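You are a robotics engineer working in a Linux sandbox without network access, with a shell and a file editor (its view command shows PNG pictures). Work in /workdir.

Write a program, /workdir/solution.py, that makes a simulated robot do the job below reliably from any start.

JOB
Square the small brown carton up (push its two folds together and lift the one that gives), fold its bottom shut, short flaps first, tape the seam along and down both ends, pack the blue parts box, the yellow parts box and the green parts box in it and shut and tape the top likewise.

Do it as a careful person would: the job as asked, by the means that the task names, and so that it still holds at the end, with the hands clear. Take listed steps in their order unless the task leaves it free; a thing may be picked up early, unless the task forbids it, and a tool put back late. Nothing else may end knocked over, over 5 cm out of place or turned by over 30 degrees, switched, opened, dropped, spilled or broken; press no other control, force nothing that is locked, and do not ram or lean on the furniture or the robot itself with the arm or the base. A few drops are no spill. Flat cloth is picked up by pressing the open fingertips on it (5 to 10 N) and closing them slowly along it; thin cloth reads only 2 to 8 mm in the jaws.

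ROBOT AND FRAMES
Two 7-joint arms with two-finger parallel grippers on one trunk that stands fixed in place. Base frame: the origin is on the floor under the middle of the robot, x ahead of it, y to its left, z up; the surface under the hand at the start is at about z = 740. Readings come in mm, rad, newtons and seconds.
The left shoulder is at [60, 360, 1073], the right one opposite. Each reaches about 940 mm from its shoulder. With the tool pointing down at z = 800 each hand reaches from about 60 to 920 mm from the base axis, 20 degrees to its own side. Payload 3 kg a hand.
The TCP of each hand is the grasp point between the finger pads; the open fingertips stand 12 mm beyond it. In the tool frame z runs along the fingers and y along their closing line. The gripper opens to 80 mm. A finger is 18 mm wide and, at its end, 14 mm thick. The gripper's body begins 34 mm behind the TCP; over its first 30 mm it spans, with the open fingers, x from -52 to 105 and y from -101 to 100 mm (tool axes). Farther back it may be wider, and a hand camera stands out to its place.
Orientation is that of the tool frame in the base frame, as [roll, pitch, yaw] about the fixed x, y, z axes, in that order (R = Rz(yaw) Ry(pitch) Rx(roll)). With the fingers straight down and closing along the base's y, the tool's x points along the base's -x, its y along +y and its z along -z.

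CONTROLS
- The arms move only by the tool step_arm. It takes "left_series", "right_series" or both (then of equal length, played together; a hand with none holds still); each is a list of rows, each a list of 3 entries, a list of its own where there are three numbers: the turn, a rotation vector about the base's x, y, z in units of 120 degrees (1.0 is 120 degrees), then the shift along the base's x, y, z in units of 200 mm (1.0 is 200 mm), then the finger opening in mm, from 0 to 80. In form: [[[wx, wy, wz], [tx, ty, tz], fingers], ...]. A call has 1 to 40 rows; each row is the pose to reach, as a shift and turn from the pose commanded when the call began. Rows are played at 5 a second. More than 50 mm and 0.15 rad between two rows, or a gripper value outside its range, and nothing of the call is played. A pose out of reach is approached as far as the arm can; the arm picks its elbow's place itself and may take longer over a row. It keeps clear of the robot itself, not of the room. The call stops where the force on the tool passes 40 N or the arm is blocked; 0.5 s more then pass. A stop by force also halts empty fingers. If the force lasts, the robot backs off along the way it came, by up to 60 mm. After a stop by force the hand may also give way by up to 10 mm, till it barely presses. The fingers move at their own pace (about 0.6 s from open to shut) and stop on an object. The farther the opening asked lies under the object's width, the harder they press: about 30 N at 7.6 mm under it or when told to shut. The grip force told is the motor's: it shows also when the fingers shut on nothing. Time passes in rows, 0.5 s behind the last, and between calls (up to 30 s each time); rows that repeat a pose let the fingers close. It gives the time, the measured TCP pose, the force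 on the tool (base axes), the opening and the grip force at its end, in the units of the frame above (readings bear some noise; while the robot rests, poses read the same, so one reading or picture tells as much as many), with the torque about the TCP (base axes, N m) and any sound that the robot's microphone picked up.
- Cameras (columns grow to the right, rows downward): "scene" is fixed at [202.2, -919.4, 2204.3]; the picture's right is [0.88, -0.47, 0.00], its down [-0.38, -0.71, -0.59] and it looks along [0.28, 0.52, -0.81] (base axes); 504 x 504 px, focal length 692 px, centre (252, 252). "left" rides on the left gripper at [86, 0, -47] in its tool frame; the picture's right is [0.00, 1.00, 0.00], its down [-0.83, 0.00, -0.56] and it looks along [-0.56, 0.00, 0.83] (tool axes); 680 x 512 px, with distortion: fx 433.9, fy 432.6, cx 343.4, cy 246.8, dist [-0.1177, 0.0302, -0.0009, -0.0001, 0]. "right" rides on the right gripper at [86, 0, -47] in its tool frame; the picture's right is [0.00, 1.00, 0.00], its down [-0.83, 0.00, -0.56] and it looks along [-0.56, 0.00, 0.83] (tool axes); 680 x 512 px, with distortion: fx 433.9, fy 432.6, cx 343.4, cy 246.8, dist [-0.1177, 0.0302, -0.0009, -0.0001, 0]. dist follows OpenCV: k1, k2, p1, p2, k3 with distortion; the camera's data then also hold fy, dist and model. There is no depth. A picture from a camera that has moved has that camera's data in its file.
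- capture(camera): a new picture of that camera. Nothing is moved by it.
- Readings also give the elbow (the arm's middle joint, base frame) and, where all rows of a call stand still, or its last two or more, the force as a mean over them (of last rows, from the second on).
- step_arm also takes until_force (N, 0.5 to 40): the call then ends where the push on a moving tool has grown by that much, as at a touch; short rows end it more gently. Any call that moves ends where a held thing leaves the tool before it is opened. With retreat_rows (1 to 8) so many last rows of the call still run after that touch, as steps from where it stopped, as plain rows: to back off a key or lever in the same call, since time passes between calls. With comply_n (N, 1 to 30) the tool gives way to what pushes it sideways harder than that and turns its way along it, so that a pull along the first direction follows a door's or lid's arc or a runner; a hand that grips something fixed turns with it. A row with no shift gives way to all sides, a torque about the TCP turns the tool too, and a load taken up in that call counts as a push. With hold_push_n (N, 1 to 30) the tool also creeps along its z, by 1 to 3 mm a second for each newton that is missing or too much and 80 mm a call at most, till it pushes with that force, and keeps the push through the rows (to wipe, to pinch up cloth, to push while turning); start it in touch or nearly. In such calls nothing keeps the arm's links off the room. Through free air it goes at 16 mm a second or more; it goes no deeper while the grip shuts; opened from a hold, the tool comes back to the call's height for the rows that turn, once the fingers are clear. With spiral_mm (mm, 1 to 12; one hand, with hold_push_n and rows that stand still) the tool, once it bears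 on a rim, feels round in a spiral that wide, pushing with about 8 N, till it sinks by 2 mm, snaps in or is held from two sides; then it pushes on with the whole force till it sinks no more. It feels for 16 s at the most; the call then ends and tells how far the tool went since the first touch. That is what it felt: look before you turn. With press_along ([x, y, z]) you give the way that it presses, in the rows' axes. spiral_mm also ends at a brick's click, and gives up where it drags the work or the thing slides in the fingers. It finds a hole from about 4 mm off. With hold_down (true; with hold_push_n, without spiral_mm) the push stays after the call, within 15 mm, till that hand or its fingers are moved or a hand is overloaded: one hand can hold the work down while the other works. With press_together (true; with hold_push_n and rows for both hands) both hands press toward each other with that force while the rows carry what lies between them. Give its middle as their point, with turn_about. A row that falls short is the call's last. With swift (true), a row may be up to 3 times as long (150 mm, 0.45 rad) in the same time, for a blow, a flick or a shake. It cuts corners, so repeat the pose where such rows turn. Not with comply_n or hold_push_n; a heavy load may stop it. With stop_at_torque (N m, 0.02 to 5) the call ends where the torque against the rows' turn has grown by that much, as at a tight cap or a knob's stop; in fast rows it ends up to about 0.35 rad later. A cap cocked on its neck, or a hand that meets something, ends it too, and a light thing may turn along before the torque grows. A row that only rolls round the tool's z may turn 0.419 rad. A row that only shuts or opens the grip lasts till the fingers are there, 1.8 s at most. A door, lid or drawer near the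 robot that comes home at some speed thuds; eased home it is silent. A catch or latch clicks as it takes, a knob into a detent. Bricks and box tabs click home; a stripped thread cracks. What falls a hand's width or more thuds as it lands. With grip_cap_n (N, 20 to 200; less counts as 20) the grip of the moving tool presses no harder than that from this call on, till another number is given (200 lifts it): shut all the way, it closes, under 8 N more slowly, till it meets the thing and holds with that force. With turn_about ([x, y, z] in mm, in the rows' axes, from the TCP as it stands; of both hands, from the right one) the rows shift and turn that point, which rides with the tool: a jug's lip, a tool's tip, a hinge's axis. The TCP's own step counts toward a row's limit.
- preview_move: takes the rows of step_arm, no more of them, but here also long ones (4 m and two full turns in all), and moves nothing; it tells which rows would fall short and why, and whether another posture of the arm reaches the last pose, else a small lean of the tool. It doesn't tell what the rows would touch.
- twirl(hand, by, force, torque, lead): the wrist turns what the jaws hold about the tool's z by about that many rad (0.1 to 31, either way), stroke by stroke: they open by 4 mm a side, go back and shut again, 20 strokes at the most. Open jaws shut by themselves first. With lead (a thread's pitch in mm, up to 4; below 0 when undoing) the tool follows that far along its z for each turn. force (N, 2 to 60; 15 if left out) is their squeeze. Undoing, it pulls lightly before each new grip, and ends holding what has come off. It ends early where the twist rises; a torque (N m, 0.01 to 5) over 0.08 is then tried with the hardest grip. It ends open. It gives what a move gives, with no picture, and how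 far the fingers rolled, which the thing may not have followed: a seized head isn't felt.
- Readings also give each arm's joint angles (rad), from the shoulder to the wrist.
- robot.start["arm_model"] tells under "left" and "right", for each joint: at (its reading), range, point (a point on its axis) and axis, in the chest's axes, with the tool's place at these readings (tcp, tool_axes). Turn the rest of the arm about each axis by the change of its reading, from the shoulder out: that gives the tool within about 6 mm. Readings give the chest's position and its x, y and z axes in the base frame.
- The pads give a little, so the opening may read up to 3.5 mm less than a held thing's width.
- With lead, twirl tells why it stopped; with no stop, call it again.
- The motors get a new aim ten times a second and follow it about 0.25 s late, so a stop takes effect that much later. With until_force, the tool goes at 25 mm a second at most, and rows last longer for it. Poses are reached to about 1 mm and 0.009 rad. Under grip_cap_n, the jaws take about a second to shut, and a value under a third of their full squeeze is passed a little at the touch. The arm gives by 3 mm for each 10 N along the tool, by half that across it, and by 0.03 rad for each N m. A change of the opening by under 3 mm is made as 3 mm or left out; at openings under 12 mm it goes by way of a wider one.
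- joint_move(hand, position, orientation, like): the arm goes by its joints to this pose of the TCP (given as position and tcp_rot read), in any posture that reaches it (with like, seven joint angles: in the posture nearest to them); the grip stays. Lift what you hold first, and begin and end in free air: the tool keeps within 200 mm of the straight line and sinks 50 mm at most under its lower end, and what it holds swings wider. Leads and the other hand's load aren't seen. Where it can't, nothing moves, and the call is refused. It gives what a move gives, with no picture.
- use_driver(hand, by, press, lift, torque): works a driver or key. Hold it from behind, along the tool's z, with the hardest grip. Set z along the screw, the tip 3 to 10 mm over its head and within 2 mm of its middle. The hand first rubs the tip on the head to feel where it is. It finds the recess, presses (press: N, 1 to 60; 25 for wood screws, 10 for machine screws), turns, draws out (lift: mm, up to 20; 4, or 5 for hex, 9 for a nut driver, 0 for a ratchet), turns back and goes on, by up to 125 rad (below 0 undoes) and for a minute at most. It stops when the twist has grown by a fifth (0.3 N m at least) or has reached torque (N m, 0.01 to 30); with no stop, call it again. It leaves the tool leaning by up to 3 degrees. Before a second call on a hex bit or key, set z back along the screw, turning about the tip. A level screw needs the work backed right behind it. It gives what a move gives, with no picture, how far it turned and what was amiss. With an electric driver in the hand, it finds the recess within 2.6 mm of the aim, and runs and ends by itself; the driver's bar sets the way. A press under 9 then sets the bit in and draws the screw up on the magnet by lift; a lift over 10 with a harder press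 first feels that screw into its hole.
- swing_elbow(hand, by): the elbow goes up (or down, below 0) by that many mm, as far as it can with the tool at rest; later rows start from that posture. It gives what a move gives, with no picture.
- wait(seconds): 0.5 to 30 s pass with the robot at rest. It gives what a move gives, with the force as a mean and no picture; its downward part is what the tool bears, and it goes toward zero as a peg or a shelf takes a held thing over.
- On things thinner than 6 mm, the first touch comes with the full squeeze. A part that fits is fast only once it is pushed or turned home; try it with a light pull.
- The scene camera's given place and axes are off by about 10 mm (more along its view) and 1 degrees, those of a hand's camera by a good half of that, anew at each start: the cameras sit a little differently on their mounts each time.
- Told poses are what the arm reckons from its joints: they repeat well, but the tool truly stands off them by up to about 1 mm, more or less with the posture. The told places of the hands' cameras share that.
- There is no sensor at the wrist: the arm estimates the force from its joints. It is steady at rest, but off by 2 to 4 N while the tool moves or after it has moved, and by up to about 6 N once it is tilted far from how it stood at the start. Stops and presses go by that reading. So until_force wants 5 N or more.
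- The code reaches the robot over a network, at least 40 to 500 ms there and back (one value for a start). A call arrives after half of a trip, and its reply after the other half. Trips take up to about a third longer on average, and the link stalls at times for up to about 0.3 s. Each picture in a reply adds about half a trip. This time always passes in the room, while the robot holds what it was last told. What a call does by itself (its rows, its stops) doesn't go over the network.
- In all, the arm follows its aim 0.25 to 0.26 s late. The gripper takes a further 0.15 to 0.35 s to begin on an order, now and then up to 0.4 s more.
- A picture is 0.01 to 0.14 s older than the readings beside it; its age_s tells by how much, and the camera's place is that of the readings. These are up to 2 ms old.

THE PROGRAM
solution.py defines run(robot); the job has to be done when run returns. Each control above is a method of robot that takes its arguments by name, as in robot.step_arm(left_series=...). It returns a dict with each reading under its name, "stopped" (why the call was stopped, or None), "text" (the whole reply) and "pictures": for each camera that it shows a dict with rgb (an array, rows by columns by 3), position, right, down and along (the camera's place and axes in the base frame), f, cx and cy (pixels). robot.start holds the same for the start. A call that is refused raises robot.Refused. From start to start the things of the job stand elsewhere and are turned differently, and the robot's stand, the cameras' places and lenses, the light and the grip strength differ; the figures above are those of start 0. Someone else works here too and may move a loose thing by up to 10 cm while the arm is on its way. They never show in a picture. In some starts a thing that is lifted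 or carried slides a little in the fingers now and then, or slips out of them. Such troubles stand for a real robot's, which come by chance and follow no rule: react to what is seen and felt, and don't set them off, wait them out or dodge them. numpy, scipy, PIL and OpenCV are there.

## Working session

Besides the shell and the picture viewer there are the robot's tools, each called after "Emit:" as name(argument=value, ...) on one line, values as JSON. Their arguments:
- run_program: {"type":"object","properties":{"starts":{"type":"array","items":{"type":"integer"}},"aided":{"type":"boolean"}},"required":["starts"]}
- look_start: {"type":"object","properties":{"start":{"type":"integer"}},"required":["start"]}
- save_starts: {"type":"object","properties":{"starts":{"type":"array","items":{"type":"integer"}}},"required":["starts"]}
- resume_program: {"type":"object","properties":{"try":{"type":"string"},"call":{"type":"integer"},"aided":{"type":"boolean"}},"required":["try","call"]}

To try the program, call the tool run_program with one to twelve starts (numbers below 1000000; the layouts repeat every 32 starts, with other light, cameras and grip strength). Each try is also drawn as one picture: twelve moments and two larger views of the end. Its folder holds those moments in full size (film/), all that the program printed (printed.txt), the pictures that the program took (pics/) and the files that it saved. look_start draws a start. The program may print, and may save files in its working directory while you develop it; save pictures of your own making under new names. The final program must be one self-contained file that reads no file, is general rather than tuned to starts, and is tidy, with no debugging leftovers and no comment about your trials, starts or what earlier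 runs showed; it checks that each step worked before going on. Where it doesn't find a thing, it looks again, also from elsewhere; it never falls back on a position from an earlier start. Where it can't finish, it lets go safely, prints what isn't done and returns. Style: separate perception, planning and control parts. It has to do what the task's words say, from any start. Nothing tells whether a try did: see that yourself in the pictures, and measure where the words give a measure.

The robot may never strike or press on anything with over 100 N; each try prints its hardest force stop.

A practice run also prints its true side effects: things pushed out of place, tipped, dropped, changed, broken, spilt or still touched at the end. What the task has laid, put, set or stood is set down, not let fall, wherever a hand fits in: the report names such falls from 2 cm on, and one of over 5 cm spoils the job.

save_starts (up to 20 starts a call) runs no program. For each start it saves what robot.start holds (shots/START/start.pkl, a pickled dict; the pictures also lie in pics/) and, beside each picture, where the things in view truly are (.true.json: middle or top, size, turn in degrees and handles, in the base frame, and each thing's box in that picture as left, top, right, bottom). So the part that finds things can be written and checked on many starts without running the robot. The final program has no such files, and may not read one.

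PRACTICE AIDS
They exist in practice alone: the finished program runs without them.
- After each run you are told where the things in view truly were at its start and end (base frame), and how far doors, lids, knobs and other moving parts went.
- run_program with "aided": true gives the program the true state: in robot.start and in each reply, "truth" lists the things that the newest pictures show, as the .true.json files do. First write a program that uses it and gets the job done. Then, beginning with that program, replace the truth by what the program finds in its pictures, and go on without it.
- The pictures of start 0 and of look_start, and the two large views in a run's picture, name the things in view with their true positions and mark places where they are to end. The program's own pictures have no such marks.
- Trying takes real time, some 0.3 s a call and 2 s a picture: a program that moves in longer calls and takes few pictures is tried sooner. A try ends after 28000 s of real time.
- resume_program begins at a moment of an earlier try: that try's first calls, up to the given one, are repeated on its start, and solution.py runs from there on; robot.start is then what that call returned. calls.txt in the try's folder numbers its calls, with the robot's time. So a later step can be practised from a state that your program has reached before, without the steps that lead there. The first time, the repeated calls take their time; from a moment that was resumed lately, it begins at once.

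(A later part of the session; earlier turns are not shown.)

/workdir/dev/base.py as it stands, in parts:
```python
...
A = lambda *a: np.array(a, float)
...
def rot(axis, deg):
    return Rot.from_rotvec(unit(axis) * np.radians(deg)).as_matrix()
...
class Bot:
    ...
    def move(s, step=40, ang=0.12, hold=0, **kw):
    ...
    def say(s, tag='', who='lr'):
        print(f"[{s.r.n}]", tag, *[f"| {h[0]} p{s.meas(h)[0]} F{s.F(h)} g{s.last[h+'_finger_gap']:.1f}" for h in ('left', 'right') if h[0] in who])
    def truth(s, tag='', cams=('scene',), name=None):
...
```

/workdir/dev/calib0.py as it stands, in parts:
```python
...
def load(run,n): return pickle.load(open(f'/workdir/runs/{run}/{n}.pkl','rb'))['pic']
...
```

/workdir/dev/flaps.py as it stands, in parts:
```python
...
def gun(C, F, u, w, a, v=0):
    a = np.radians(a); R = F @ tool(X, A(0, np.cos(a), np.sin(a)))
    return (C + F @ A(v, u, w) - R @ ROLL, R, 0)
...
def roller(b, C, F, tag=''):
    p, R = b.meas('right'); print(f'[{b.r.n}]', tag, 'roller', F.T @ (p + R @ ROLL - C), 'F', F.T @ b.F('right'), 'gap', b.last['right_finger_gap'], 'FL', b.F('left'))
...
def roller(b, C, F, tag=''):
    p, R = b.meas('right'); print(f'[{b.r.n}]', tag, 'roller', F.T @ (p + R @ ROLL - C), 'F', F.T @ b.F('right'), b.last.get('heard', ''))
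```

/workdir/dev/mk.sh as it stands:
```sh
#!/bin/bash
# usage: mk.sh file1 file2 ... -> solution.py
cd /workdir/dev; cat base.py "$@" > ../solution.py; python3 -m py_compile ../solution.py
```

View /tmp/m.png

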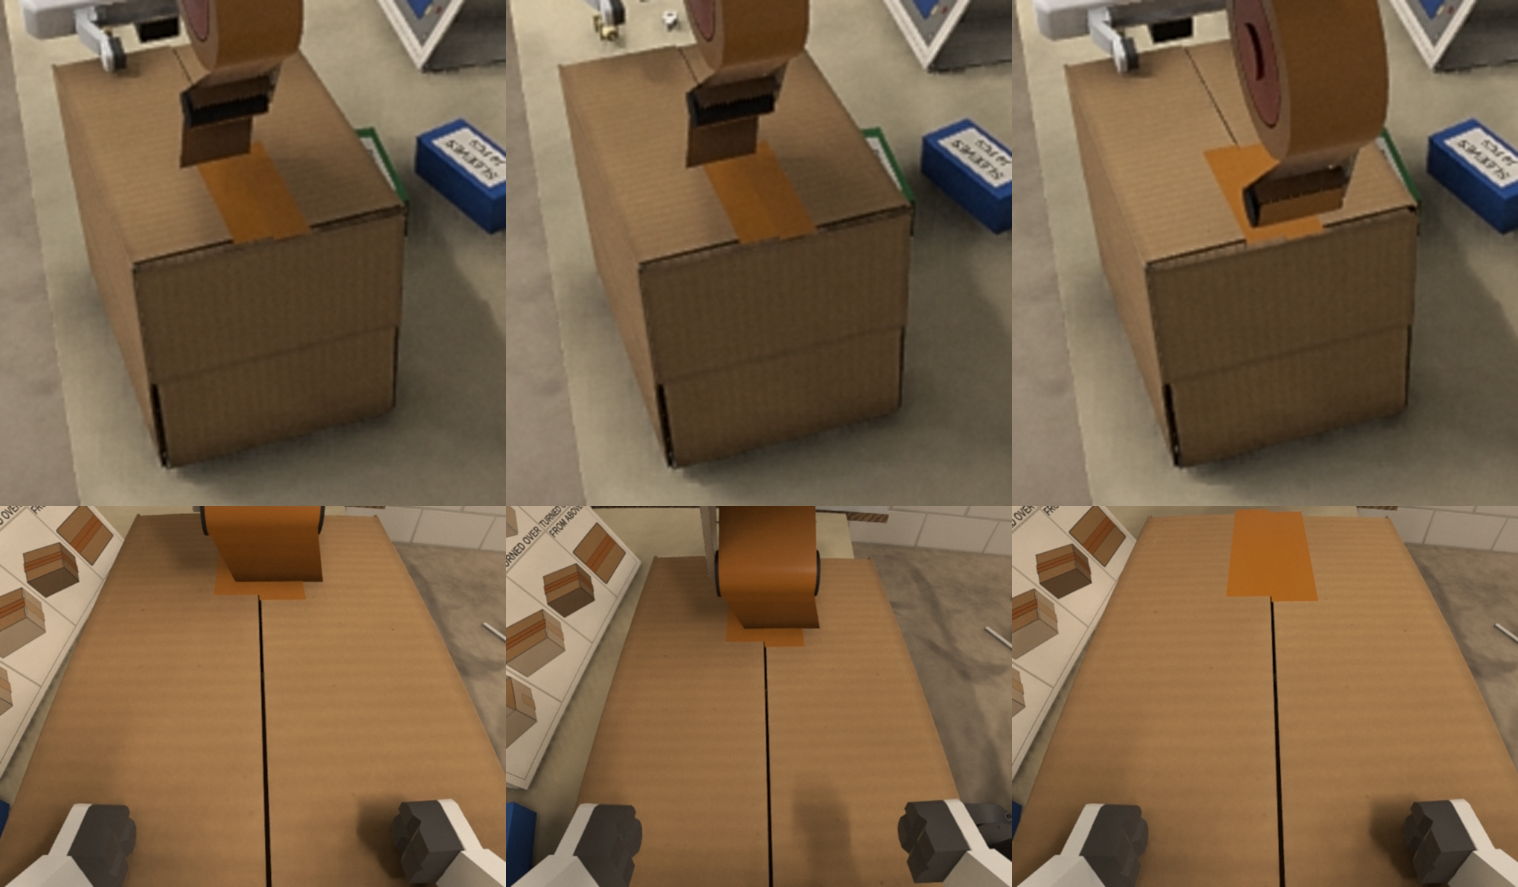

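```bash
cd /workdir/dev; cat > e6.py <<'E'
def run(robot):
    b = Bot(robot, 244, '035_start10')
    F = rot(Z, 5.5); C = A(674.5, -10.5, 923)
    g = lambda *a: gun(C, F, *a)
    b.move(left=(b.cmd['left'][0] - 3 * Z,), step=10, hold=3); b.say('hold', 'l')
    b.move(right=[g(-146, -45, 80)], step=20, hold=3); roller(b, C, F, 'side')
    if b.last['stopped']: return
    for u in (-134, -130, -126, -122, -118, -114):
        b.move(right=g(u, -45, 80), hold=3); roller(b, C, F, u)
        if b.last.get('heard'): break
    b.truth('pressed', ('scene',), 'p0')
    for w in (-35, -25, -15, -5):
        b.move(right=g(u - 0, w, 78), step=4, hold=2); roller(b, C, F, w)
        if b.last['stopped']: break
    b.truth('up', ('scene',), 'p1')
    b.move(right=[g(-150, w, 78), g(-150, 60, 75)], step=15, hold=2); roller(b, C, F, 'off'); b.truth('tail', ('scene', 'left'), 'p2')
E
./mk.sh flaps.py e6.py; cat > crop.py <<'E'
import cv2,numpy as np,sys
x0,y0,x1,y1=map(int,sys.argv[1].split(',')); fs=sys.argv[2:]; k=min(3,1500/len(fs)/(x1-x0))
cv2.imwrite('/tmp/m.png',np.hstack([cv2.resize(cv2.imread(n)[y0:y1,x0:x1],None,fx=k,fy=k,interpolation=cv2.INTER_CUBIC) for n in fs]))
E
```

```text
(no output)
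```

Emit:
resume_program(try="035_start10", call=244, aided=true)

```text
start 10: the program ran to its end; ended at 340 s after 17 calls; force stops 0; side effects: pc carton back bottom is still touched; pc carton front bottom is still touched; pc gun is still touched; picture: runs/036_start10/film.png
truly, at the start (base frame, mm): small brown carton middle [730.0, -100.0, 742.0], turned -90.0 degrees; blue parts box middle [915.0, 106.0, 760.0], turned 109.0 degrees; small brown carton inside top [685.0, -100.0, 828.0], turned -90.0 degrees; yellow parts box middle [658.0, 217.0, 760.0], turned 137.0 degrees; green parts box middle [815.0, 119.0, 760.0], turned 89.0 degrees; small brown carton back bottom flap middle [636.0, -270.0, 752.0], turned to 0.0 degrees (shut 90.0, open 0.0); small brown carton right bottom flap middle [640.0, -305.0, 745.0], turned to -0.0 degrees (shut 90.0, open 0.0); small brown carton back wall middle [730.0, -270.0, 752.0], turned to 178.0 degrees (shut 90.0, open 0.0); small brown carton right wall middle [730.0, -305.0, 745.0], turned to 2.0 degrees (shut 90.0, open 0.0); small brown carton front bottom flap middle [636.0, -100.0, 742.0], turned to 0.0 degrees (shut 90.0, open 0.0); small brown carton left bottom flap middle [640.0, -65.0, 749.0], turned to 0.0 degrees (shut 90.0, open 0.0); red button middle [640.0, 380.0, 746.0], turned -90.0 degrees; small brown carton back top flap middle [824.0, -270.0, 752.0], turned to 0.0 degrees (shut 90.0, open 0.0); small brown carton right top flap middle [820.0, -305.0, 745.0], turned to -0.0 degrees (shut 90.0, open 0.0); cream shaft socket middle [633.0, 459.0, 750.0], turned -80.0 degrees; small brown carton left wall middle [730.0, -65.0, 749.0], turned to 2.0 degrees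 (shut 90.0, open 0.0)
truly, at the end (base frame, mm): small brown carton middle [588.0, -16.0, 876.0], turned -84.0 degrees; blue parts box middle [915.0, 106.0, 760.0], turned 109.0 degrees; small brown carton inside top [675.0, -8.0, 921.0], turned -84.0 degrees; green parts box middle [815.0, 119.0, 760.0], turned 89.0 degrees; small brown carton left bottom flap middle [666.0, 68.0, 923.0], turned to 90.0 degrees (shut 90.0, open 0.0); red tape gun middle [690.0, -172.0, 1130.0], turned -85.0 degrees; small brown carton front bottom flap middle [631.0, -12.0, 927.0], turned to 90.3 degrees (shut 90.0, open 0.0); small brown carton back bottom flap middle [719.0, -8.0, 927.0], turned to 90.3 degrees (shut 90.0, open 0.0); small brown carton back wall middle [762.0, -4.0, 876.0], turned to 91.6 degrees (shut 90.0, open 0.0); small brown carton right bottom flap middle [684.0, -88.0, 923.0], turned to 90.0 degrees (shut 90.0, open 0.0); small brown carton front top flap middle [589.0, -16.0, 783.0], turned to 0.7 degrees (shut 90.0, open 0.0); small brown carton back top flap middle [761.0, -4.0, 783.0], turned to 1.2 degrees (shut 90.0, open 0.0); small brown carton right wall middle [687.0, -131.0, 876.0], turned to 88.4 degrees (shut 90.0, open 0.0); small brown carton right top flap middle [687.0, -131.0, 787.0], turned to -0.0 degrees (shut 90.0, open 0.0)
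truly, parts that move: small brown carton back bottom flap turns from 90 (shut) to 0 (open) degrees: 0 at the start, 0 to 90.3 on the way, 90.3 at the end; small brown carton right bottom flap turns from 90 (shut) to 0 (open) degrees: -0 at the start, -0 to 90 on the way, 90 at the end; small brown carton back wall turns from 90 (shut) to 0 (open) degrees: 178 at the start, 91.5 to 178 on the way, 91.6 at the end; small brown carton right wall turns from 90 (shut) to 0 (open) degrees: 2 at the start, 2 to 88.5 on the way, 88.4 at the end; small brown carton front bottom flap turns from 90 (shut) to 0 (open) degrees: 0 at the start, 0 to 90.3 on the way, 90.3 at the end; small brown carton left bottom flap turns from 90 (shut) to 0 (open) degrees: 0 at the start, 0 to 90 on the way, 90 at the end; small brown carton back top flap turns from 90 (shut) to 0 (open) degrees: 0 at the start, 0 to 1.3 on the way, 1.2 at the end; small brown carton right top flap turns from 90 (shut) to 0 (open) degrees: -0 at the start, -0 to -0 on the way, -0 at the end
[245] hold | l p[666.5  90.9 940.3] F[-3.2 -1.2 18.7] g80.0
[246] side roller [  -1.3 -149.4  -44.8] F [-2.   2.  -2.3] 
[247] -134 roller [  -1.9 -137.3  -45.2] F [-3.3  1.2 -2.7] 
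[248] -130 roller [  -1.2 -136.   -45. ] F [-2.  -1.5 -2.4] 
[249] -126 roller [  -1.3 -135.3  -45.4] F [-1.8 -3.7 -1.9] 
[250] -122 roller [  -1.3 -132.7  -45. ] F [-0.6 -4.6 -2.4] 
[251] -118 roller [  -1.3 -129.4  -44.5] F [-1.  -4.9 -3.7] 
[252] -114 roller [  -0.8 -125.2  -43.7] F [-3.3 -6.  -1.5] 
   T pressed [588.0, -16.0, 877.0] yaw -84.0 tilt 90 bbf=90 btf=1 fbf=90 ftf=1 lbf=90 rbf=90 rw=88
[254] -35 roller [  -1.1 -121.   -35.6] F [-2.3 -3.  -2.4] 
[255] -25 roller [  -0.9 -122.3  -24.4] F [-2.5 -4.8 -2.9] rip
[256] -15 roller [  -1.2 -122.4  -15.2] F [-2.3 -3.4 -4. ] 
[257] -5 roller [  -1.1 -121.7   -5.3] F [-2.7 -2.9 -5. ] rip
   T up [588.0, -14.0, 879.0] yaw -84.0 tilt 90 bbf=90 btf=1 fbf=90 ftf=1 lbf=90 rbf=90 rw=88
[259] off roller [  -0.7 -151.9   60.3] F [-2.   1.  -3.5] 
   T tail [588.0, -16.0, 876.0] yaw -84.0 tilt 90 bbf=90 btf=1 fbf=90 ftf=1 lbf=90 rbf=90 rw=88
```

```bash
cd /workdir/runs/036_start10; python3 /workdir/dev/crop.py 90,120,310,340 p0_s.png p1_s.png p2_s.png; tail -1 calls.txt
```

```text
261 339.8 s capture
```

View /tmp/m.png

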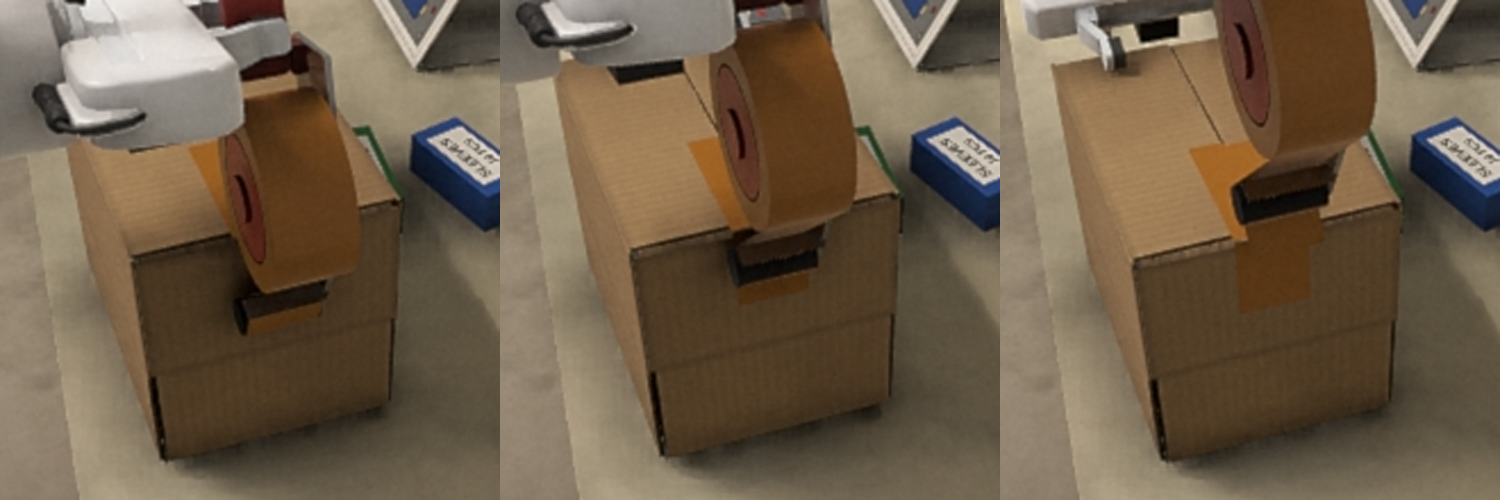

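```bash
cd /workdir; ls; ls dev; cat dev/base.py; cat dev/flaps.py; cat dev/mk.sh
```

```text
__pycache__
dev
pics
runs
shots
solution.py
start0
base.py
calib0.py
crop.py
e1.py
e2.py
e3.py
e4.py
e5.py
e6.py
flaps.py
kin.py
mk.sh
mont.py
trk.py
import time, pickle, os
import numpy as np
import cv2
from scipy.spatial.transform import Rotation as Rot
np.set_printoptions(precision=1, suppress=True, linewidth=160)
A = lambda *a: np.array(a, float)
X, Y, Z = np.eye(3)
def unit(v):
    v = np.asarray(v, float); return v / np.linalg.norm(v)
def rot(axis, deg):
    return Rot.from_rotvec(unit(axis) * np.radians(deg)).as_matrix()
def tool(z, x):
    z = unit(z); x = np.asarray(x, float); x = unit(x - z * (x @ z))
    return np.column_stack([x, np.cross(z, x), z])
DOWN = tool(-Z, -X)
CAM_P = A(86, 0, -47)
CAM_R = np.column_stack([A(0, 1, 0), unit([-0.8268, 0, -0.5625]), unit([-0.5625, 0, 0.8268])])
def cam_pose(eye, target, down):
    al = unit(np.asarray(target, float) - eye); d = np.asarray(down, float); d = unit(d - al * (d @ al))
    Rc = np.column_stack([np.cross(d, al), d, al])
    R = Rc @ CAM_R.T
    return np.asarray(eye, float) - R @ CAM_P, R

class Counted:
    def __init__(s, robot, n): s.robot = robot; s.n = n
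    def __getattr__(s, k):
        v = getattr(s.robot, k)
        if k in ('start', 'Refused') or not callable(v): return v
        def f(**kw):
            s.n += 1
            return v(**kw)
        return f
class Bot:
    def __init__(s, robot, n0=0, src=None):
        s.r = Counted(robot, n0); s.last = robot.start
        s.cmd = {h: s.meas(h) for h in ('left', 'right')}
        s.gap = {h: (80.0 if s.last[h + '_finger_gap'] > 78 else (0.0 if s.last[h+'_finger_force'] > 5 else s.last[h + '_finger_gap'])) for h in ('left', 'right')}
        s.hist = {}
        if src and os.path.exists(f'/workdir/runs/{src}/state.pkl'):
            s.hist = {k: v for k, v in pickle.load(open(f'/workdir/runs/{src}/state.pkl', 'rb')).items() if k <= n0}
            if s.hist: s.cmd, s.gap = map(dict, s.hist[max(s.hist)])
    def keep(s):
        s.hist[s.r.n] = (dict(s.cmd), dict(s.gap)); pickle.dump(s.hist, open('state.pkl', 'wb'))
    def meas(s, h):
        return np.array(s.last[h + '_position'], float), Rot.from_euler('xyz', s.last[h + '_tcp_rot']).as_matrix()
    def F(s, h): return np.array(s.last[h + '_contact_force'])
    def play(s, paths, **kw):
        """paths: hand -> list of (p,R,gap)"""
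        n = len(next(iter(paths.values())))
        for i in range(0, n, 40):
            a = {}
            for h, path in paths.items():
                p0, R0 = s.cmd[h]
                a[h + '_series'] = [[list(map(float, Rot.from_matrix(R @ R0.T).as_rotvec() / np.radians(120))), list(map(float, (p - p0) / 200)), float(g)] for p, R, g in path[i:i + 40]]
            t0 = time.time()
            s.last = s.r.step_arm(**a, **kw)
            short = [f'{k}: {v}' for k, v in s.last.items() if 'out of reach' in k]
            if short and not s.last['stopped']: s.last['stopped'] = 'short ' + str(short)
            ex = [f'{k}: {v}' for k, v in s.last.items() if not (k.startswith(('left_', 'right_', 'chest')) or 'joints allow' in k or 'out of reach' in k or k.startswith('stop') or k in ('heard', 't', 'text', 'pictures', 'truth', 'stopped'))]
            if ex: print('  extra', ex)
            for h, path in paths.items():
                p, R, g = path[i:i + 40][-1]
                s.gap[h] = g
                s.cmd[h] = s.meas(h) if s.last['stopped'] else (p, R)
                if not s.last['stopped'] and np.linalg.norm(s.meas(h)[0] - p) > 12:
                    print('  off', h, s.meas(h)[0], p)
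            s.keep()
            if s.last['stopped']:
                print('  stopped:', s.last['stopped'][:110]); break
        return s.last
    def move(s, step=40, ang=0.12, hold=0, **kw):
        goals = {h: kw.pop(h) for h in ('left', 'right') if h in kw}
        ways = {h: (g if isinstance(g, list) else [g]) for h, g in goals.items()}
        m = max(len(w) for w in ways.values())
        cur = {h: (*s.cmd[h], s.gap[h]) for h in ways}
        paths = {h: [] for h in ways}
        for k in range(m):
            nxt = {}; n = 1
            for h, w in ways.items():
                g = list(w[min(k, len(w) - 1)]) + [None] * 2
                nxt[h] = tuple(cur[h][j] if g[j] is None else g[j] for j in range(3))
                n = max(n, int(np.ceil(np.linalg.norm(nxt[h][0] - cur[h][0]) / step)), int(np.ceil(Rot.from_matrix(nxt[h][1] @ cur[h][1].T).magnitude() / ang)))
            for h in ways:
                (p0, R0, g0), (p1, R1, g1) = cur[h], nxt[h]
                rv = Rot.from_matrix(R1 @ R0.T).as_rotvec()
                for i in range(1, n + 1):
                    paths[h].append((p0 + (np.asarray(p1, float) - p0) * i / n, Rot.from_rotvec(rv * i / n).as_matrix() @ R0, g1))
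                cur[h] = (np.asarray(p1, float), R1, g1)
        for h in ways: paths[h] += [paths[h][-1]] * hold
        return s.play(paths, **kw)
    def snap(s, cam, name=None):
        s.cap = r = s.r.capture(camera=cam)
        pic = r['pictures'][cam]
        if name:
            pickle.dump(dict(pic=pic, truth=r.get('truth'), read={k: v for k, v in s.last.items() if k not in ('pictures', 'truth')}), open(name + '.pkl', 'wb'))
            cv2.imwrite(name + '.png', pic['rgb'][..., ::-1])
        return pic
    def say(s, tag='', who='lr'):
        print(f"[{s.r.n}]", tag, *[f"| {h[0]} p{s.meas(h)[0]} F{s.F(h)} g{s.last[h+'_finger_gap']:.1f}" for h in ('left', 'right') if h[0] in who])
    def truth(s, tag='', cams=('scene',), name=None):
        T = {}
        for c in cams:
            s.snap(c, name and f'{name}_{c[0]}')
            tr = s.cap.get('truth') or []
            for x in (tr['things'] if isinstance(tr, dict) else tr): T[x['name'].replace('small brown carton', 'C').strip()] = x
        c = T.get('C', {})
        ab = lambda n: ''.join(w[0] for w in n.split()[1:])
        print('   T', tag, c.get('centre'), 'yaw', c.get('yaw'), 'tilt', c.get('tilt'), ' '.join(f"{ab(n)}={x['now']:.0f}" for n, x in sorted(T.items()) if 'now' in x and abs(x['now']) > 0.5 and n not in ('C back wall', 'C left wall')))
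        return T

def ray(pic, uv):
    uv = np.atleast_2d(np.asarray(uv, float))
    K = np.array([[pic['f'], 0, pic['cx']], [0, pic.get('fy', pic['f']), pic['cy']], [0, 0, 1]])
    n = cv2.undistortPoints(uv[:, None], K, np.asarray(pic.get('dist', np.zeros(5)), float))[:, 0]
    return n[:, :1] * np.asarray(pic['right']) + n[:, 1:] * np.asarray(pic['down']) + np.asarray(pic['along'])
def onz(pic, uv, z):
    d = ray(pic, uv); o = np.asarray(pic['position'])
    return o + d * ((z - o[2]) / d[:, 2:])
def proj(pic, P):
    P = np.atleast_2d(P) - np.asarray(pic['position'])
    c = P @ np.column_stack([pic['right'], pic['down'], pic['along']])
    x, y = c[:, 0] / c[:, 2], c[:, 1] / c[:, 2]
    k1, k2, p1, p2, k3 = pic.get('dist', np.zeros(5))
    r2 = x * x + y * y; g = 1 + k1 * r2 + k2 * r2 ** 2 + k3 * r2 ** 3
    return np.column_stack([pic['f'] * (x * g + 2 * p1 * x * y + p2 * (r2 + 2 * x * x)) + pic['cx'], pic.get('fy', pic['f']) * (y * g + p1 * (r2 + 2 * y * y) + 2 * p2 * x * y) + pic['cy']])
def jmove(b, h, p, R, like=None):
    kw = dict(like=[float(v) for v in like]) if like is not None else {}
    b.last = b.r.joint_move(hand=h, position=[float(v) for v in p], orientation=[float(v) for v in Rot.from_matrix(R).as_euler('xyz')], **kw)
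    b.cmd[h] = b.meas(h); b.keep()
    print('  jm', h, b.last['stopped'], np.round(b.last[h + '_joint angles'], 2).tolist())
def leaned(al, roll=0):
    return rot(X, roll) @ rot(Y, al) @ DOWN      # al>0: wrist away from the robot, camera raised
def short_arc(C, e, psi, comp, R, c, gap=0):
    a = np.radians(psi)
    if psi <= 90: q = (85 - comp) * A(0, -e * np.sin(a), np.cos(a)) + A(0, 0, 1.7 * np.sin(a))
    else: q = 71 * A(0, -e * np.sin(a), np.cos(a)) + A(0, -e * 14, 1.7)
    return (C + A(c, e * 122, 0) + q - R @ A(-9, 0, 12), R, gap)
def long_arc(C, e, psi, comp, R, u=0, gap=0):
    a = np.radians(psi)
    q = (85 - comp) * A(-e * np.sin(a), 0, np.cos(a)) + A(e * 4 * np.sin(a), 0, 1.7 * np.sin(a))
    return (C + A(e * 86.5, u, 4) + q - R @ A(0, 0, 12), R, gap)
ROLL = A(-190, -33, 0)
def gun(C, F, u, w, a, v=0):
    a = np.radians(a); R = F @ tool(X, A(0, np.cos(a), np.sin(a)))
    return (C + F @ A(v, u, w) - R @ ROLL, R, 0)
def cframe(T):
    l, r = A(*T['C left wall']['centre']), A(*T['C right wall']['centre'])
    u = unit((l - r) * A(1, 1, 0)); return (l + r) / 2 + A(0, 0, 47), np.column_stack([np.cross(u, Z), u, Z])
SIDE = tool(A(0, -np.cos(np.radians(20)), -np.sin(np.radians(20))), Z)
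def roller(b, C, F, tag=''):
    p, R = b.meas('right'); print(f'[{b.r.n}]', tag, 'roller', F.T @ (p + R @ ROLL - C), 'F', F.T @ b.F('right'), 'gap', b.last['right_finger_gap'], 'FL', b.F('left'))
def cframe(T):
    f = A(*T['C']['centre'])
    rw = T['C right wall']['now'] if 'C right wall' in T else (180 - T['C back wall']['now'] if 'C back wall' in T else 90)
    k = A(*T['C back wall']['centre']) if 'C back wall' in T else f + 173 * rot(Z, T['C']['yaw'] + rw) @ X
    v = rot(Z, 90 - rw) @ unit((k - f) * A(1, 1, 0))
    return (f + k) / 2 + A(0, 0, 47), np.column_stack([v, np.cross(Z, v), Z])
def cframe(T, end='bottom'):
    f, k = T[f'C front {end} flap'], T[f'C back {end} flap']
    u = unit(A(*f['axis']) * np.sign(f['axis'][1]) + A(*k['axis']) * np.sign(k['axis'][1]))
    return (A(*f['pivot']) + A(*k['pivot'])) / 2 - A(0, 0, 4), np.column_stack([np.cross(u, Z), u, Z])
def roller(b, C, F, tag=''):
    p, R = b.meas('right'); print(f'[{b.r.n}]', tag, 'roller', F.T @ (p + R @ ROLL - C), 'F', F.T @ b.F('right'), b.last.get('heard', ''))
#!/bin/bash
# usage: mk.sh file1 file2 ... -> solution.py
cd /workdir/dev; cat base.py "$@" > ../solution.py; python3 -m py_compile ../solution.py
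```

```bash
cd /workdir; cat dev/kin.py dev/trk.py dev/calib0.py; cat shots/10/*scene*.true.json | head -c 6000; ls shots/10 shots/10/pics
```

```text
# offline arm model
import numpy as np, pickle
from scipy.spatial.transform import Rotation as Rot
M = pickle.load(open('/workdir/shots/0/start.pkl','rb'))['arm_model']
CH = np.array([0,0,1073.])
def rv(a,t):
    K=np.array([[0,-a[2],a[1]],[a[2],0,-a[0]],[-a[1],a[0],0]]); return np.eye(3)+np.sin(t)*K+(1-np.cos(t))*K@K
class Arm:
    def __init__(s,h):
        m=M[h]; s.h=h; s.at=np.array(m['at']); s.rg=np.array(m['range']); s.pt=np.array(m['point'])+CH; s.ax=np.array(m['axis']); s.ax/=np.linalg.norm(s.ax,axis=1)[:,None]
        s.tcp=np.array(m['tcp'])+CH; s.R=np.array(m['tool_axes']).T
    def fk(s,q,full=False):
        R=np.eye(3); t=np.zeros(3); P=[];W=[]
        for i in range(7):
            P.append(R@s.pt[i]+t); W.append(R@s.ax[i])
            Ri=rv(s.ax[i],q[i]-s.at[i]); t=t+R@(s.pt[i]-Ri@s.pt[i]); R=R@Ri
        p=R@s.tcp+t
        return (p,R@s.R,np.array(P),np.array(W)) if full else (p,R@s.R)
    def ik(s,p,R,q0=None,it=80,pull=0.05):
        q=np.array(s.at if q0 is None else q0,float); lo=s.rg[:,0]+.02; hi=s.rg[:,1]-.02; hi=hi.copy(); lo=lo.copy(); lo[3]=0.49
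        for k in range(it):
            pp,RR,P,W=s.fk(q,True)
            e=np.r_[(p-pp)/300,Rot.from_matrix(R@RR.T).as_rotvec()]
            if np.linalg.norm(e)<1e-3 and k>3: break
            J=np.vstack([np.cross(W,pp-P).T/300,W.T])
            n=np.linalg.norm(e)
            if n>.3: e=e*.3/n
            act=np.ones(7,bool)
            for _ in range(3):
                Ja=J*act
                Jp=Ja.T@np.linalg.inv(Ja@Ja.T+1e-3*np.eye(6))
                mid=(lo+hi)/2; u=(q-mid)/((hi-lo)/2)
                dq=Jp@e+(np.eye(7)-Jp@Ja)@(-pull*u**5*act if k<it*0.6 else np.zeros(7))
                bad=((q+dq>hi)|(q+dq<lo))&act
                if not bad.any(): break
                act&=~bad
            q=np.clip(q+dq,lo,hi)
        pp,RR=s.fk(q)
        return q,np.linalg.norm(p-pp),Rot.from_matrix(R@RR.T).magnitude()
    def best(s,p,R,n=12,seed=0):
        rng=np.random.default_rng(seed); out=[]
        for i in range(n):
            q0=s.at if i==0 else np.clip(s.at+rng.normal(size=7)*np.array([.8,.6,1,.5,1.2,.7,1.5]),s.rg[:,0]+.1,s.rg[:,1]-.1)
            q,e,a=s.ik(p,R,q0)
            if e<1.5 and a<.01:
                m=np.min(np.minimum(q-s.rg[:,0],s.rg[:,1]-q)); out.append((m,q))
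        out.sort(key=lambda x:-x[0]); return out
ARM={h:Arm(h) for h in('left','right')}
import sys; sys.path.insert(0,'/workdir/dev')
from base import *
from kin import *
np.set_printoptions(precision=2)
def track(h,poses,q=None,tag=''):
    a=ARM[h]; q=a.at if q is None else q; p0,R0=a.fk(q); worst=9; out=[]
    for p,R in poses:
        rv=Rot.from_matrix(R@R0.T).as_rotvec(); n=max(2,int(np.linalg.norm(rv)/.15),int(np.linalg.norm(p-p0)/40))
        for t in np.linspace(0,1,n+1)[1:]:
            q,e,an=a.ik(p0+(p-p0)*t,Rot.from_rotvec(rv*t).as_matrix()@R0,q,it=25)
            if e>2 or an>.02: out.append(f'FAIL t={t:.2f} e={e:.0f}'); break
        out.append(str(q)); p0,R0=p,R
    print(tag,h,*out); return q
if __name__=='__main__':
  for h,s in(('left',1),('right',-1)):
    for z in (990,830):
      for pit in (0,25):
        for nm,xx in (('up',Z),('dn',-Z),('near',-X),('far',X)):
            R=tool(A(0,-s*np.cos(np.radians(pit)),-np.sin(np.radians(pit))),xx)
            track(h,[(A(620,s*110,z),R)],tag=f'{z} {pit} {nm}')
import sys; sys.path.insert(0,'/workdir/dev')
from base import *
from scipy.optimize import least_squares
def axes(p): 
    R=np.column_stack([p['right'],p['down'],p['along']]); u,_,v=np.linalg.svd(R); return u@v
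def norm_pts(pic,uv):
    K=np.array([[pic['f'],0,pic['cx']],[0,pic.get('fy',pic['f']),pic['cy']],[0,0,1]])
    n=cv2.undistortPointsIter(np.asarray(uv,float)[:,None],K,np.asarray(pic.get('dist',np.zeros(5)),float),None,None,(3,20,1e-9))[:,0]
    return np.c_[n,np.ones(len(n))]
def fixed(pic,x):
    R=axes(pic); q=dict(pic); q['position']=pic['position']+R@x[3:6]; R2=R@Rot.from_rotvec(x[:3]).as_matrix()
    q['right'],q['down'],q['along']=R2.T; return q
def calibrate(pics,verbose=True):
    sift=cv2.SIFT_create(1500,contrastThreshold=0.02); F=[]
    for p in pics:
        g=cv2.cvtColor(p['rgb'],cv2.COLOR_RGB2GRAY); m=np.full(g.shape,255,np.uint8); m[370:,:215]=0; m[370:,505:]=0
        k,d=sift.detectAndCompute(g,m); F.append((norm_pts(p,[x.pt for x in k])if k else None,d))
    bf=cv2.BFMatcher(); I=[];J=[];a=[];c=[]
    for i in range(len(pics)):
        for j in range(i):
            if np.linalg.norm(pics[i]['position']-pics[j]['position'])<30: continue
            for m,n in bf.knnMatch(F[i][1],F[j][1],k=2):
                if m.distance<.7*n.distance: I.append(i);J.append(j);a.append(F[i][0][m.queryIdx]);c.append(F[j][0][m.trainIdx])
    I,J,a,c=map(np.array,(I,J,a,c)); Rs=np.array([axes(p) for p in pics]); Ps=np.array([p['position'] for p in pics])
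    def res(x):
        dR=Rot.from_rotvec(x[:3]).as_matrix(); R=Rs@dR; P=Ps+Rs@x[3:6]
        u=np.einsum('nij,nj->ni',R[I],a); v=np.einsum('nij,nj->ni',R[J],c); t=P[J]-P[I]
        u/=np.linalg.norm(u,axis=1)[:,None]; v/=np.linalg.norm(v,axis=1)[:,None]
        n1=np.cross(t,u); n2=np.cross(t,v)
        return 434*np.sum(n1*v,1)/np.sqrt(np.sum(n1**2,1)+np.sum(n2**2,1))
    x=np.zeros(6); keep=np.abs(res(x))<15
    for sc in (3,1,.4):
        s=least_squares(lambda x:np.r_[res(x)[keep],x[:3]/.01*.3,x[3:]/5*.3],x,loss='cauchy',f_scale=sc,x_scale=[.01]*3+[5]*3); x=s.x
    r=res(x)
    if verbose:
        print('n',len(r),'inl',(abs(r)<1).sum(),'med before',np.median(abs(res(np.zeros(6)))).round(2),'after',np.median(abs(r)).round(2),'rot deg',np.round(np.degrees(x[:3]),2).tolist(),'t',x[3:].round(2).tolist())
    return x
def tri(obs):
    Am=np.zeros((3,3));b=np.zeros(3)
    for pic,uv in obs:
        d=unit(ray(pic,uv)[0]); Pm=np.eye(3)-np.outer(d,d); Am+=Pm;b+=Pm@pic['position']
    x=np.linalg.solve(Am,b); return x,[float(np.linalg.norm(proj(p,x)-uv).round(1)) for p,uv in obs]
def load(run,n): return pickle.load(open(f'/workdir/runs/{run}/{n}.pkl','rb'))['pic']
if __name__=='__main__':
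    print(cv2.__version__)
    names='g_top g_top3 g_front g_left g_left2 g_top4 g_right board'.split()
    pics=[load('004_start0',n) for n in names]
    t=time.time(); x=calibrate(pics); print(time.time()-t)
    calibrate(pics[:4]); calibrate(pics[4:]); calibrate(pics[::2])
    t,f,l,l2,r=[fixed(load('004_start0',n),x) for n in('g_top','g_front','g_left','g_left2','g_right')]
    print('hub',tri([(t,(264,302)),(f,(272,248)),(l,(454,218)),(l2,(433,198)),(r,(548,362))]))
    print('roller',tri([(t,(211,431)),(f,(246,290)),(l,(541,255)),(l2,(580,228))]))
    print('plate',tri([(t,(284,193)),(f,(275,162)),(l,(366,154)),(l2,(320,145)),(r,(421,412))]))
    print('carton corners',onz(t,[(432,37),(423,374)],753.5))
shots/10:
pics
start.pkl

shots/10/pics:
000_left.json
000_left.png
000_left.true.json
000_right.json
000_right.png
000_right.true.json
000_scene.json
000_scene.png
000_scene.true.jsoncat: 'shots/10/*scene*.true.json': No such file or directory
```

```bash
cd /workdir; cat shots/10/pics/000_scene.true.json | python3 -c "
import json,sys
d=json.load(sys.stdin)
d=d['things'] if isinstance(d,dict) and 'things' in d else d
for x in d: print(x)
"; ls dev/e*.py; cat dev/e6.py; ls runs; tail -30 runs/036_start10/printed.txt
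```

```text
{'name': 'small brown carton', 'centre': [730.0, -100.0, 742.0], 'size': [240.0, 101.0, 4.0], 'yaw': -90.0, 'tilt': 0, 'foot_top_z': [740.0, 743.0]}
{'name': 'blue parts box', 'centre': [915.0, 106.0, 760.0], 'size': [110.0, 52.0, 40.0], 'yaw': 109.0, 'tilt': 0, 'foot_top_z': [740.0, 780.0], 'box': [270, 171, 325, 222]}
{'name': 'small brown carton inside', 'top': [685.0, -100.0, 828.0], 'size': [228.0, 158.0], 'yaw': -90.0}
{'name': 'yellow parts box', 'centre': [658.0, 217.0, 760.0], 'size': [110.0, 52.0, 40.0], 'yaw': 137.0, 'tilt': 0, 'foot_top_z': [740.0, 780.0], 'box': [151, 166, 191, 207]}
{'name': 'green parts box', 'centre': [815.0, 119.0, 760.0], 'size': [110.0, 52.0, 40.0], 'yaw': 89.0, 'tilt': 0, 'foot_top_z': [740.0, 780.0], 'box': [228, 175, 268, 227]}
{'name': 'small brown carton back bottom flap', 'centre': [636.0, -270.0, 752.0], 'handles': [[602.0, -309.0, 752.0]], 'moves': 'turns', 'axis': [0.0, -1.0, 0.0], 'pivot': [679.0, -270.0, 752.0], 'now': 0.0, 'shut_open': [90.0, 0.0], 'box': [158, 317, 253, 468]}
{'name': 'small brown carton right bottom flap', 'centre': [640.0, -305.0, 745.0], 'handles': [[605.0, -277.0, 744.0]], 'moves': 'turns', 'axis': [0.0, 1.0, -0.03], 'pivot': [683.0, -305.0, 745.0], 'now': -0.0, 'shut_open': [90.0, 0.0], 'box': [191, 451, 252, 469]}
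{'name': 'small brown carton back wall', 'centre': [730.0, -270.0, 752.0], 'moves': 'turns', 'axis': [-1.0, 0.0, 0.0], 'pivot': [730.0, -390.0, 750.0], 'now': 178.0, 'shut_open': [90.0, 0.0], 'box': [211, 303, 328, 453]}
{'name': 'small brown carton right wall', 'centre': [730.0, -305.0, 745.0], 'moves': 'turns', 'axis': [-1.0, 0.0, 0.0], 'pivot': [730.0, -220.0, 743.0], 'now': 2.0, 'shut_open': [90.0, 0.0], 'box': [257, 434, 325, 454]}
{'name': 'small brown carton front bottom flap', 'centre': [636.0, -100.0, 742.0], 'handles': [[601.0, -61.0, 742.0]], 'moves': 'turns', 'axis': [0.0, 1.0, 0.0], 'pivot': [679.0, -100.0, 742.0], 'now': 0.0, 'shut_open': [90.0, 0.0], 'box': [151, 286, 211, 364]}
{'name': 'small brown carton left bottom flap', 'centre': [640.0, -65.0, 749.0], 'handles': [[605.0, -92.0, 750.0]], 'moves': 'turns', 'axis': [0.0, -1.0, 0.03], 'pivot': [683.0, -65.0, 749.0], 'now': 0.0, 'shut_open': [90.0, 0.0], 'box': [150, 250, 213, 326]}
{'name': 'red button', 'centre': [640.0, 380.0, 746.0], 'size': [18.0, 18.0, 12.0], 'yaw': -90.0, 'tilt': 0, 'foot_top_z': [740.0, 752.0]}
{'name': 'small brown carton back top flap', 'centre': [824.0, -270.0, 752.0], 'handles': [[859.0, -270.0, 752.0]], 'moves': 'turns', 'axis': [0.0, 1.0, 0.0], 'pivot': [781.0, -270.0, 752.0], 'now': 0.0, 'shut_open': [90.0, 0.0], 'box': [273, 294, 385, 431]}
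{'name': 'small brown carton right top flap', 'centre': [820.0, -305.0, 745.0], 'handles': [[855.0, -305.0, 745.0]], 'moves': 'turns', 'axis': [0.0, -1.0, 0.03], 'pivot': [777.0, -305.0, 745.0], 'now': -0.0, 'shut_open': [90.0, 0.0], 'box': [328, 416, 382, 432]}
{'name': 'cream shaft socket', 'centre': [633.0, 459.0, 750.0], 'size': [34.0, 20.0, 20.0], 'yaw': -80.0, 'tilt': 0, 'foot_top_z': [740.0, 760.0]}
{'name': 'small brown carton left wall', 'centre': [730.0, -65.0, 749.0], 'moves': 'turns', 'axis': [-1.0, 0.0, 0.0], 'pivot': [730.0, -150.0, 750.0], 'now': 2.0, 'shut_open': [90.0, 0.0], 'box': [192, 240, 270, 315]}
dev/e1.py
dev/e2.py
dev/e3.py
dev/e4.py
dev/e5.py
dev/e6.py
def run(robot):
    b = Bot(robot, 244, '035_start10')
    F = rot(Z, 5.5); C = A(674.5, -10.5, 923)
    g = lambda *a: gun(C, F, *a)
    b.move(left=(b.cmd['left'][0] - 3 * Z,), step=10, hold=3); b.say('hold', 'l')
    b.move(right=[g(-146, -45, 80)], step=20, hold=3); roller(b, C, F, 'side')
    if b.last['stopped']: return
    for u in (-134, -130, -126, -122, -118, -114):
        b.move(right=g(u, -45, 80), hold=3); roller(b, C, F, u)
        if b.last.get('heard'): break
    b.truth('pressed', ('scene',), 'p0')
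    for w in (-35, -25, -15, -5):
        b.move(right=g(u - 0, w, 78), step=4, hold=2); roller(b, C, F, w)
        if b.last['stopped']: break
    b.truth('up', ('scene',), 'p1')
    b.move(right=[g(-150, w, 78), g(-150, 60, 75)], step=15, hold=2); roller(b, C, F, 'off'); b.truth('tail', ('scene', 'left'), 'p2')
002_start1
004_start0
005_start10
006_start10
007_start10
008_start10
009_start10
010_start10
011_start10
012_start10
013_start10
014_start10
015_start10
016_start10
017_start10
018_start10
019_start10
020_start10
021_start10
022_start10
023_start10
024_start10
025_start10
026_start10
027_start10
028_start10
029_start10
030_start10
031_start10
032_start10
033_start10
034_start10
035_start10
036_start10
[245] hold | l p[666.5  90.9 940.3] F[-3.2 -1.2 18.7] g80.0
[246] side roller [  -1.3 -149.4  -44.8] F [-2.   2.  -2.3] 
[247] -134 roller [  -1.9 -137.3  -45.2] F [-3.3  1.2 -2.7] 
[248] -130 roller [  -1.2 -136.   -45. ] F [-2.  -1.5 -2.4] 
[249] -126 roller [  -1.3 -135.3  -45.4] F [-1.8 -3.7 -1.9] 
[250] -122 roller [  -1.3 -132.7  -45. ] F [-0.6 -4.6 -2.4] 
[251] -118 roller [  -1.3 -129.4  -44.5] F [-1.  -4.9 -3.7] 
[252] -114 roller [  -0.8 -125.2  -43.7] F [-3.3 -6.  -1.5] 
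   T pressed [588.0, -16.0, 877.0] yaw -84.0 tilt 90 bbf=90 btf=1 fbf=90 ftf=1 lbf=90 rbf=90 rw=88
[254] -35 roller [  -1.1 -121.   -35.6] F [-2.3 -3.  -2.4] 
[255] -25 roller [  -0.9 -122.3  -24.4] F [-2.5 -4.8 -2.9] rip
[256] -15 roller [  -1.2 -122.4  -15.2] F [-2.3 -3.4 -4. ] 
[257] -5 roller [  -1.1 -121.7   -5.3] F [-2.7 -2.9 -5. ] rip
   T up [588.0, -14.0, 879.0] yaw -84.0 tilt 90 bbf=90 btf=1 fbf=90 ftf=1 lbf=90 rbf=90 rw=88
[259] off roller [  -0.7 -151.9   60.3] F [-2.   1.  -3.5] 
   T tail [588.0, -16.0, 876.0] yaw -84.0 tilt 90 bbf=90 btf=1 fbf=90 ftf=1 lbf=90 rbf=90 rw=88
```

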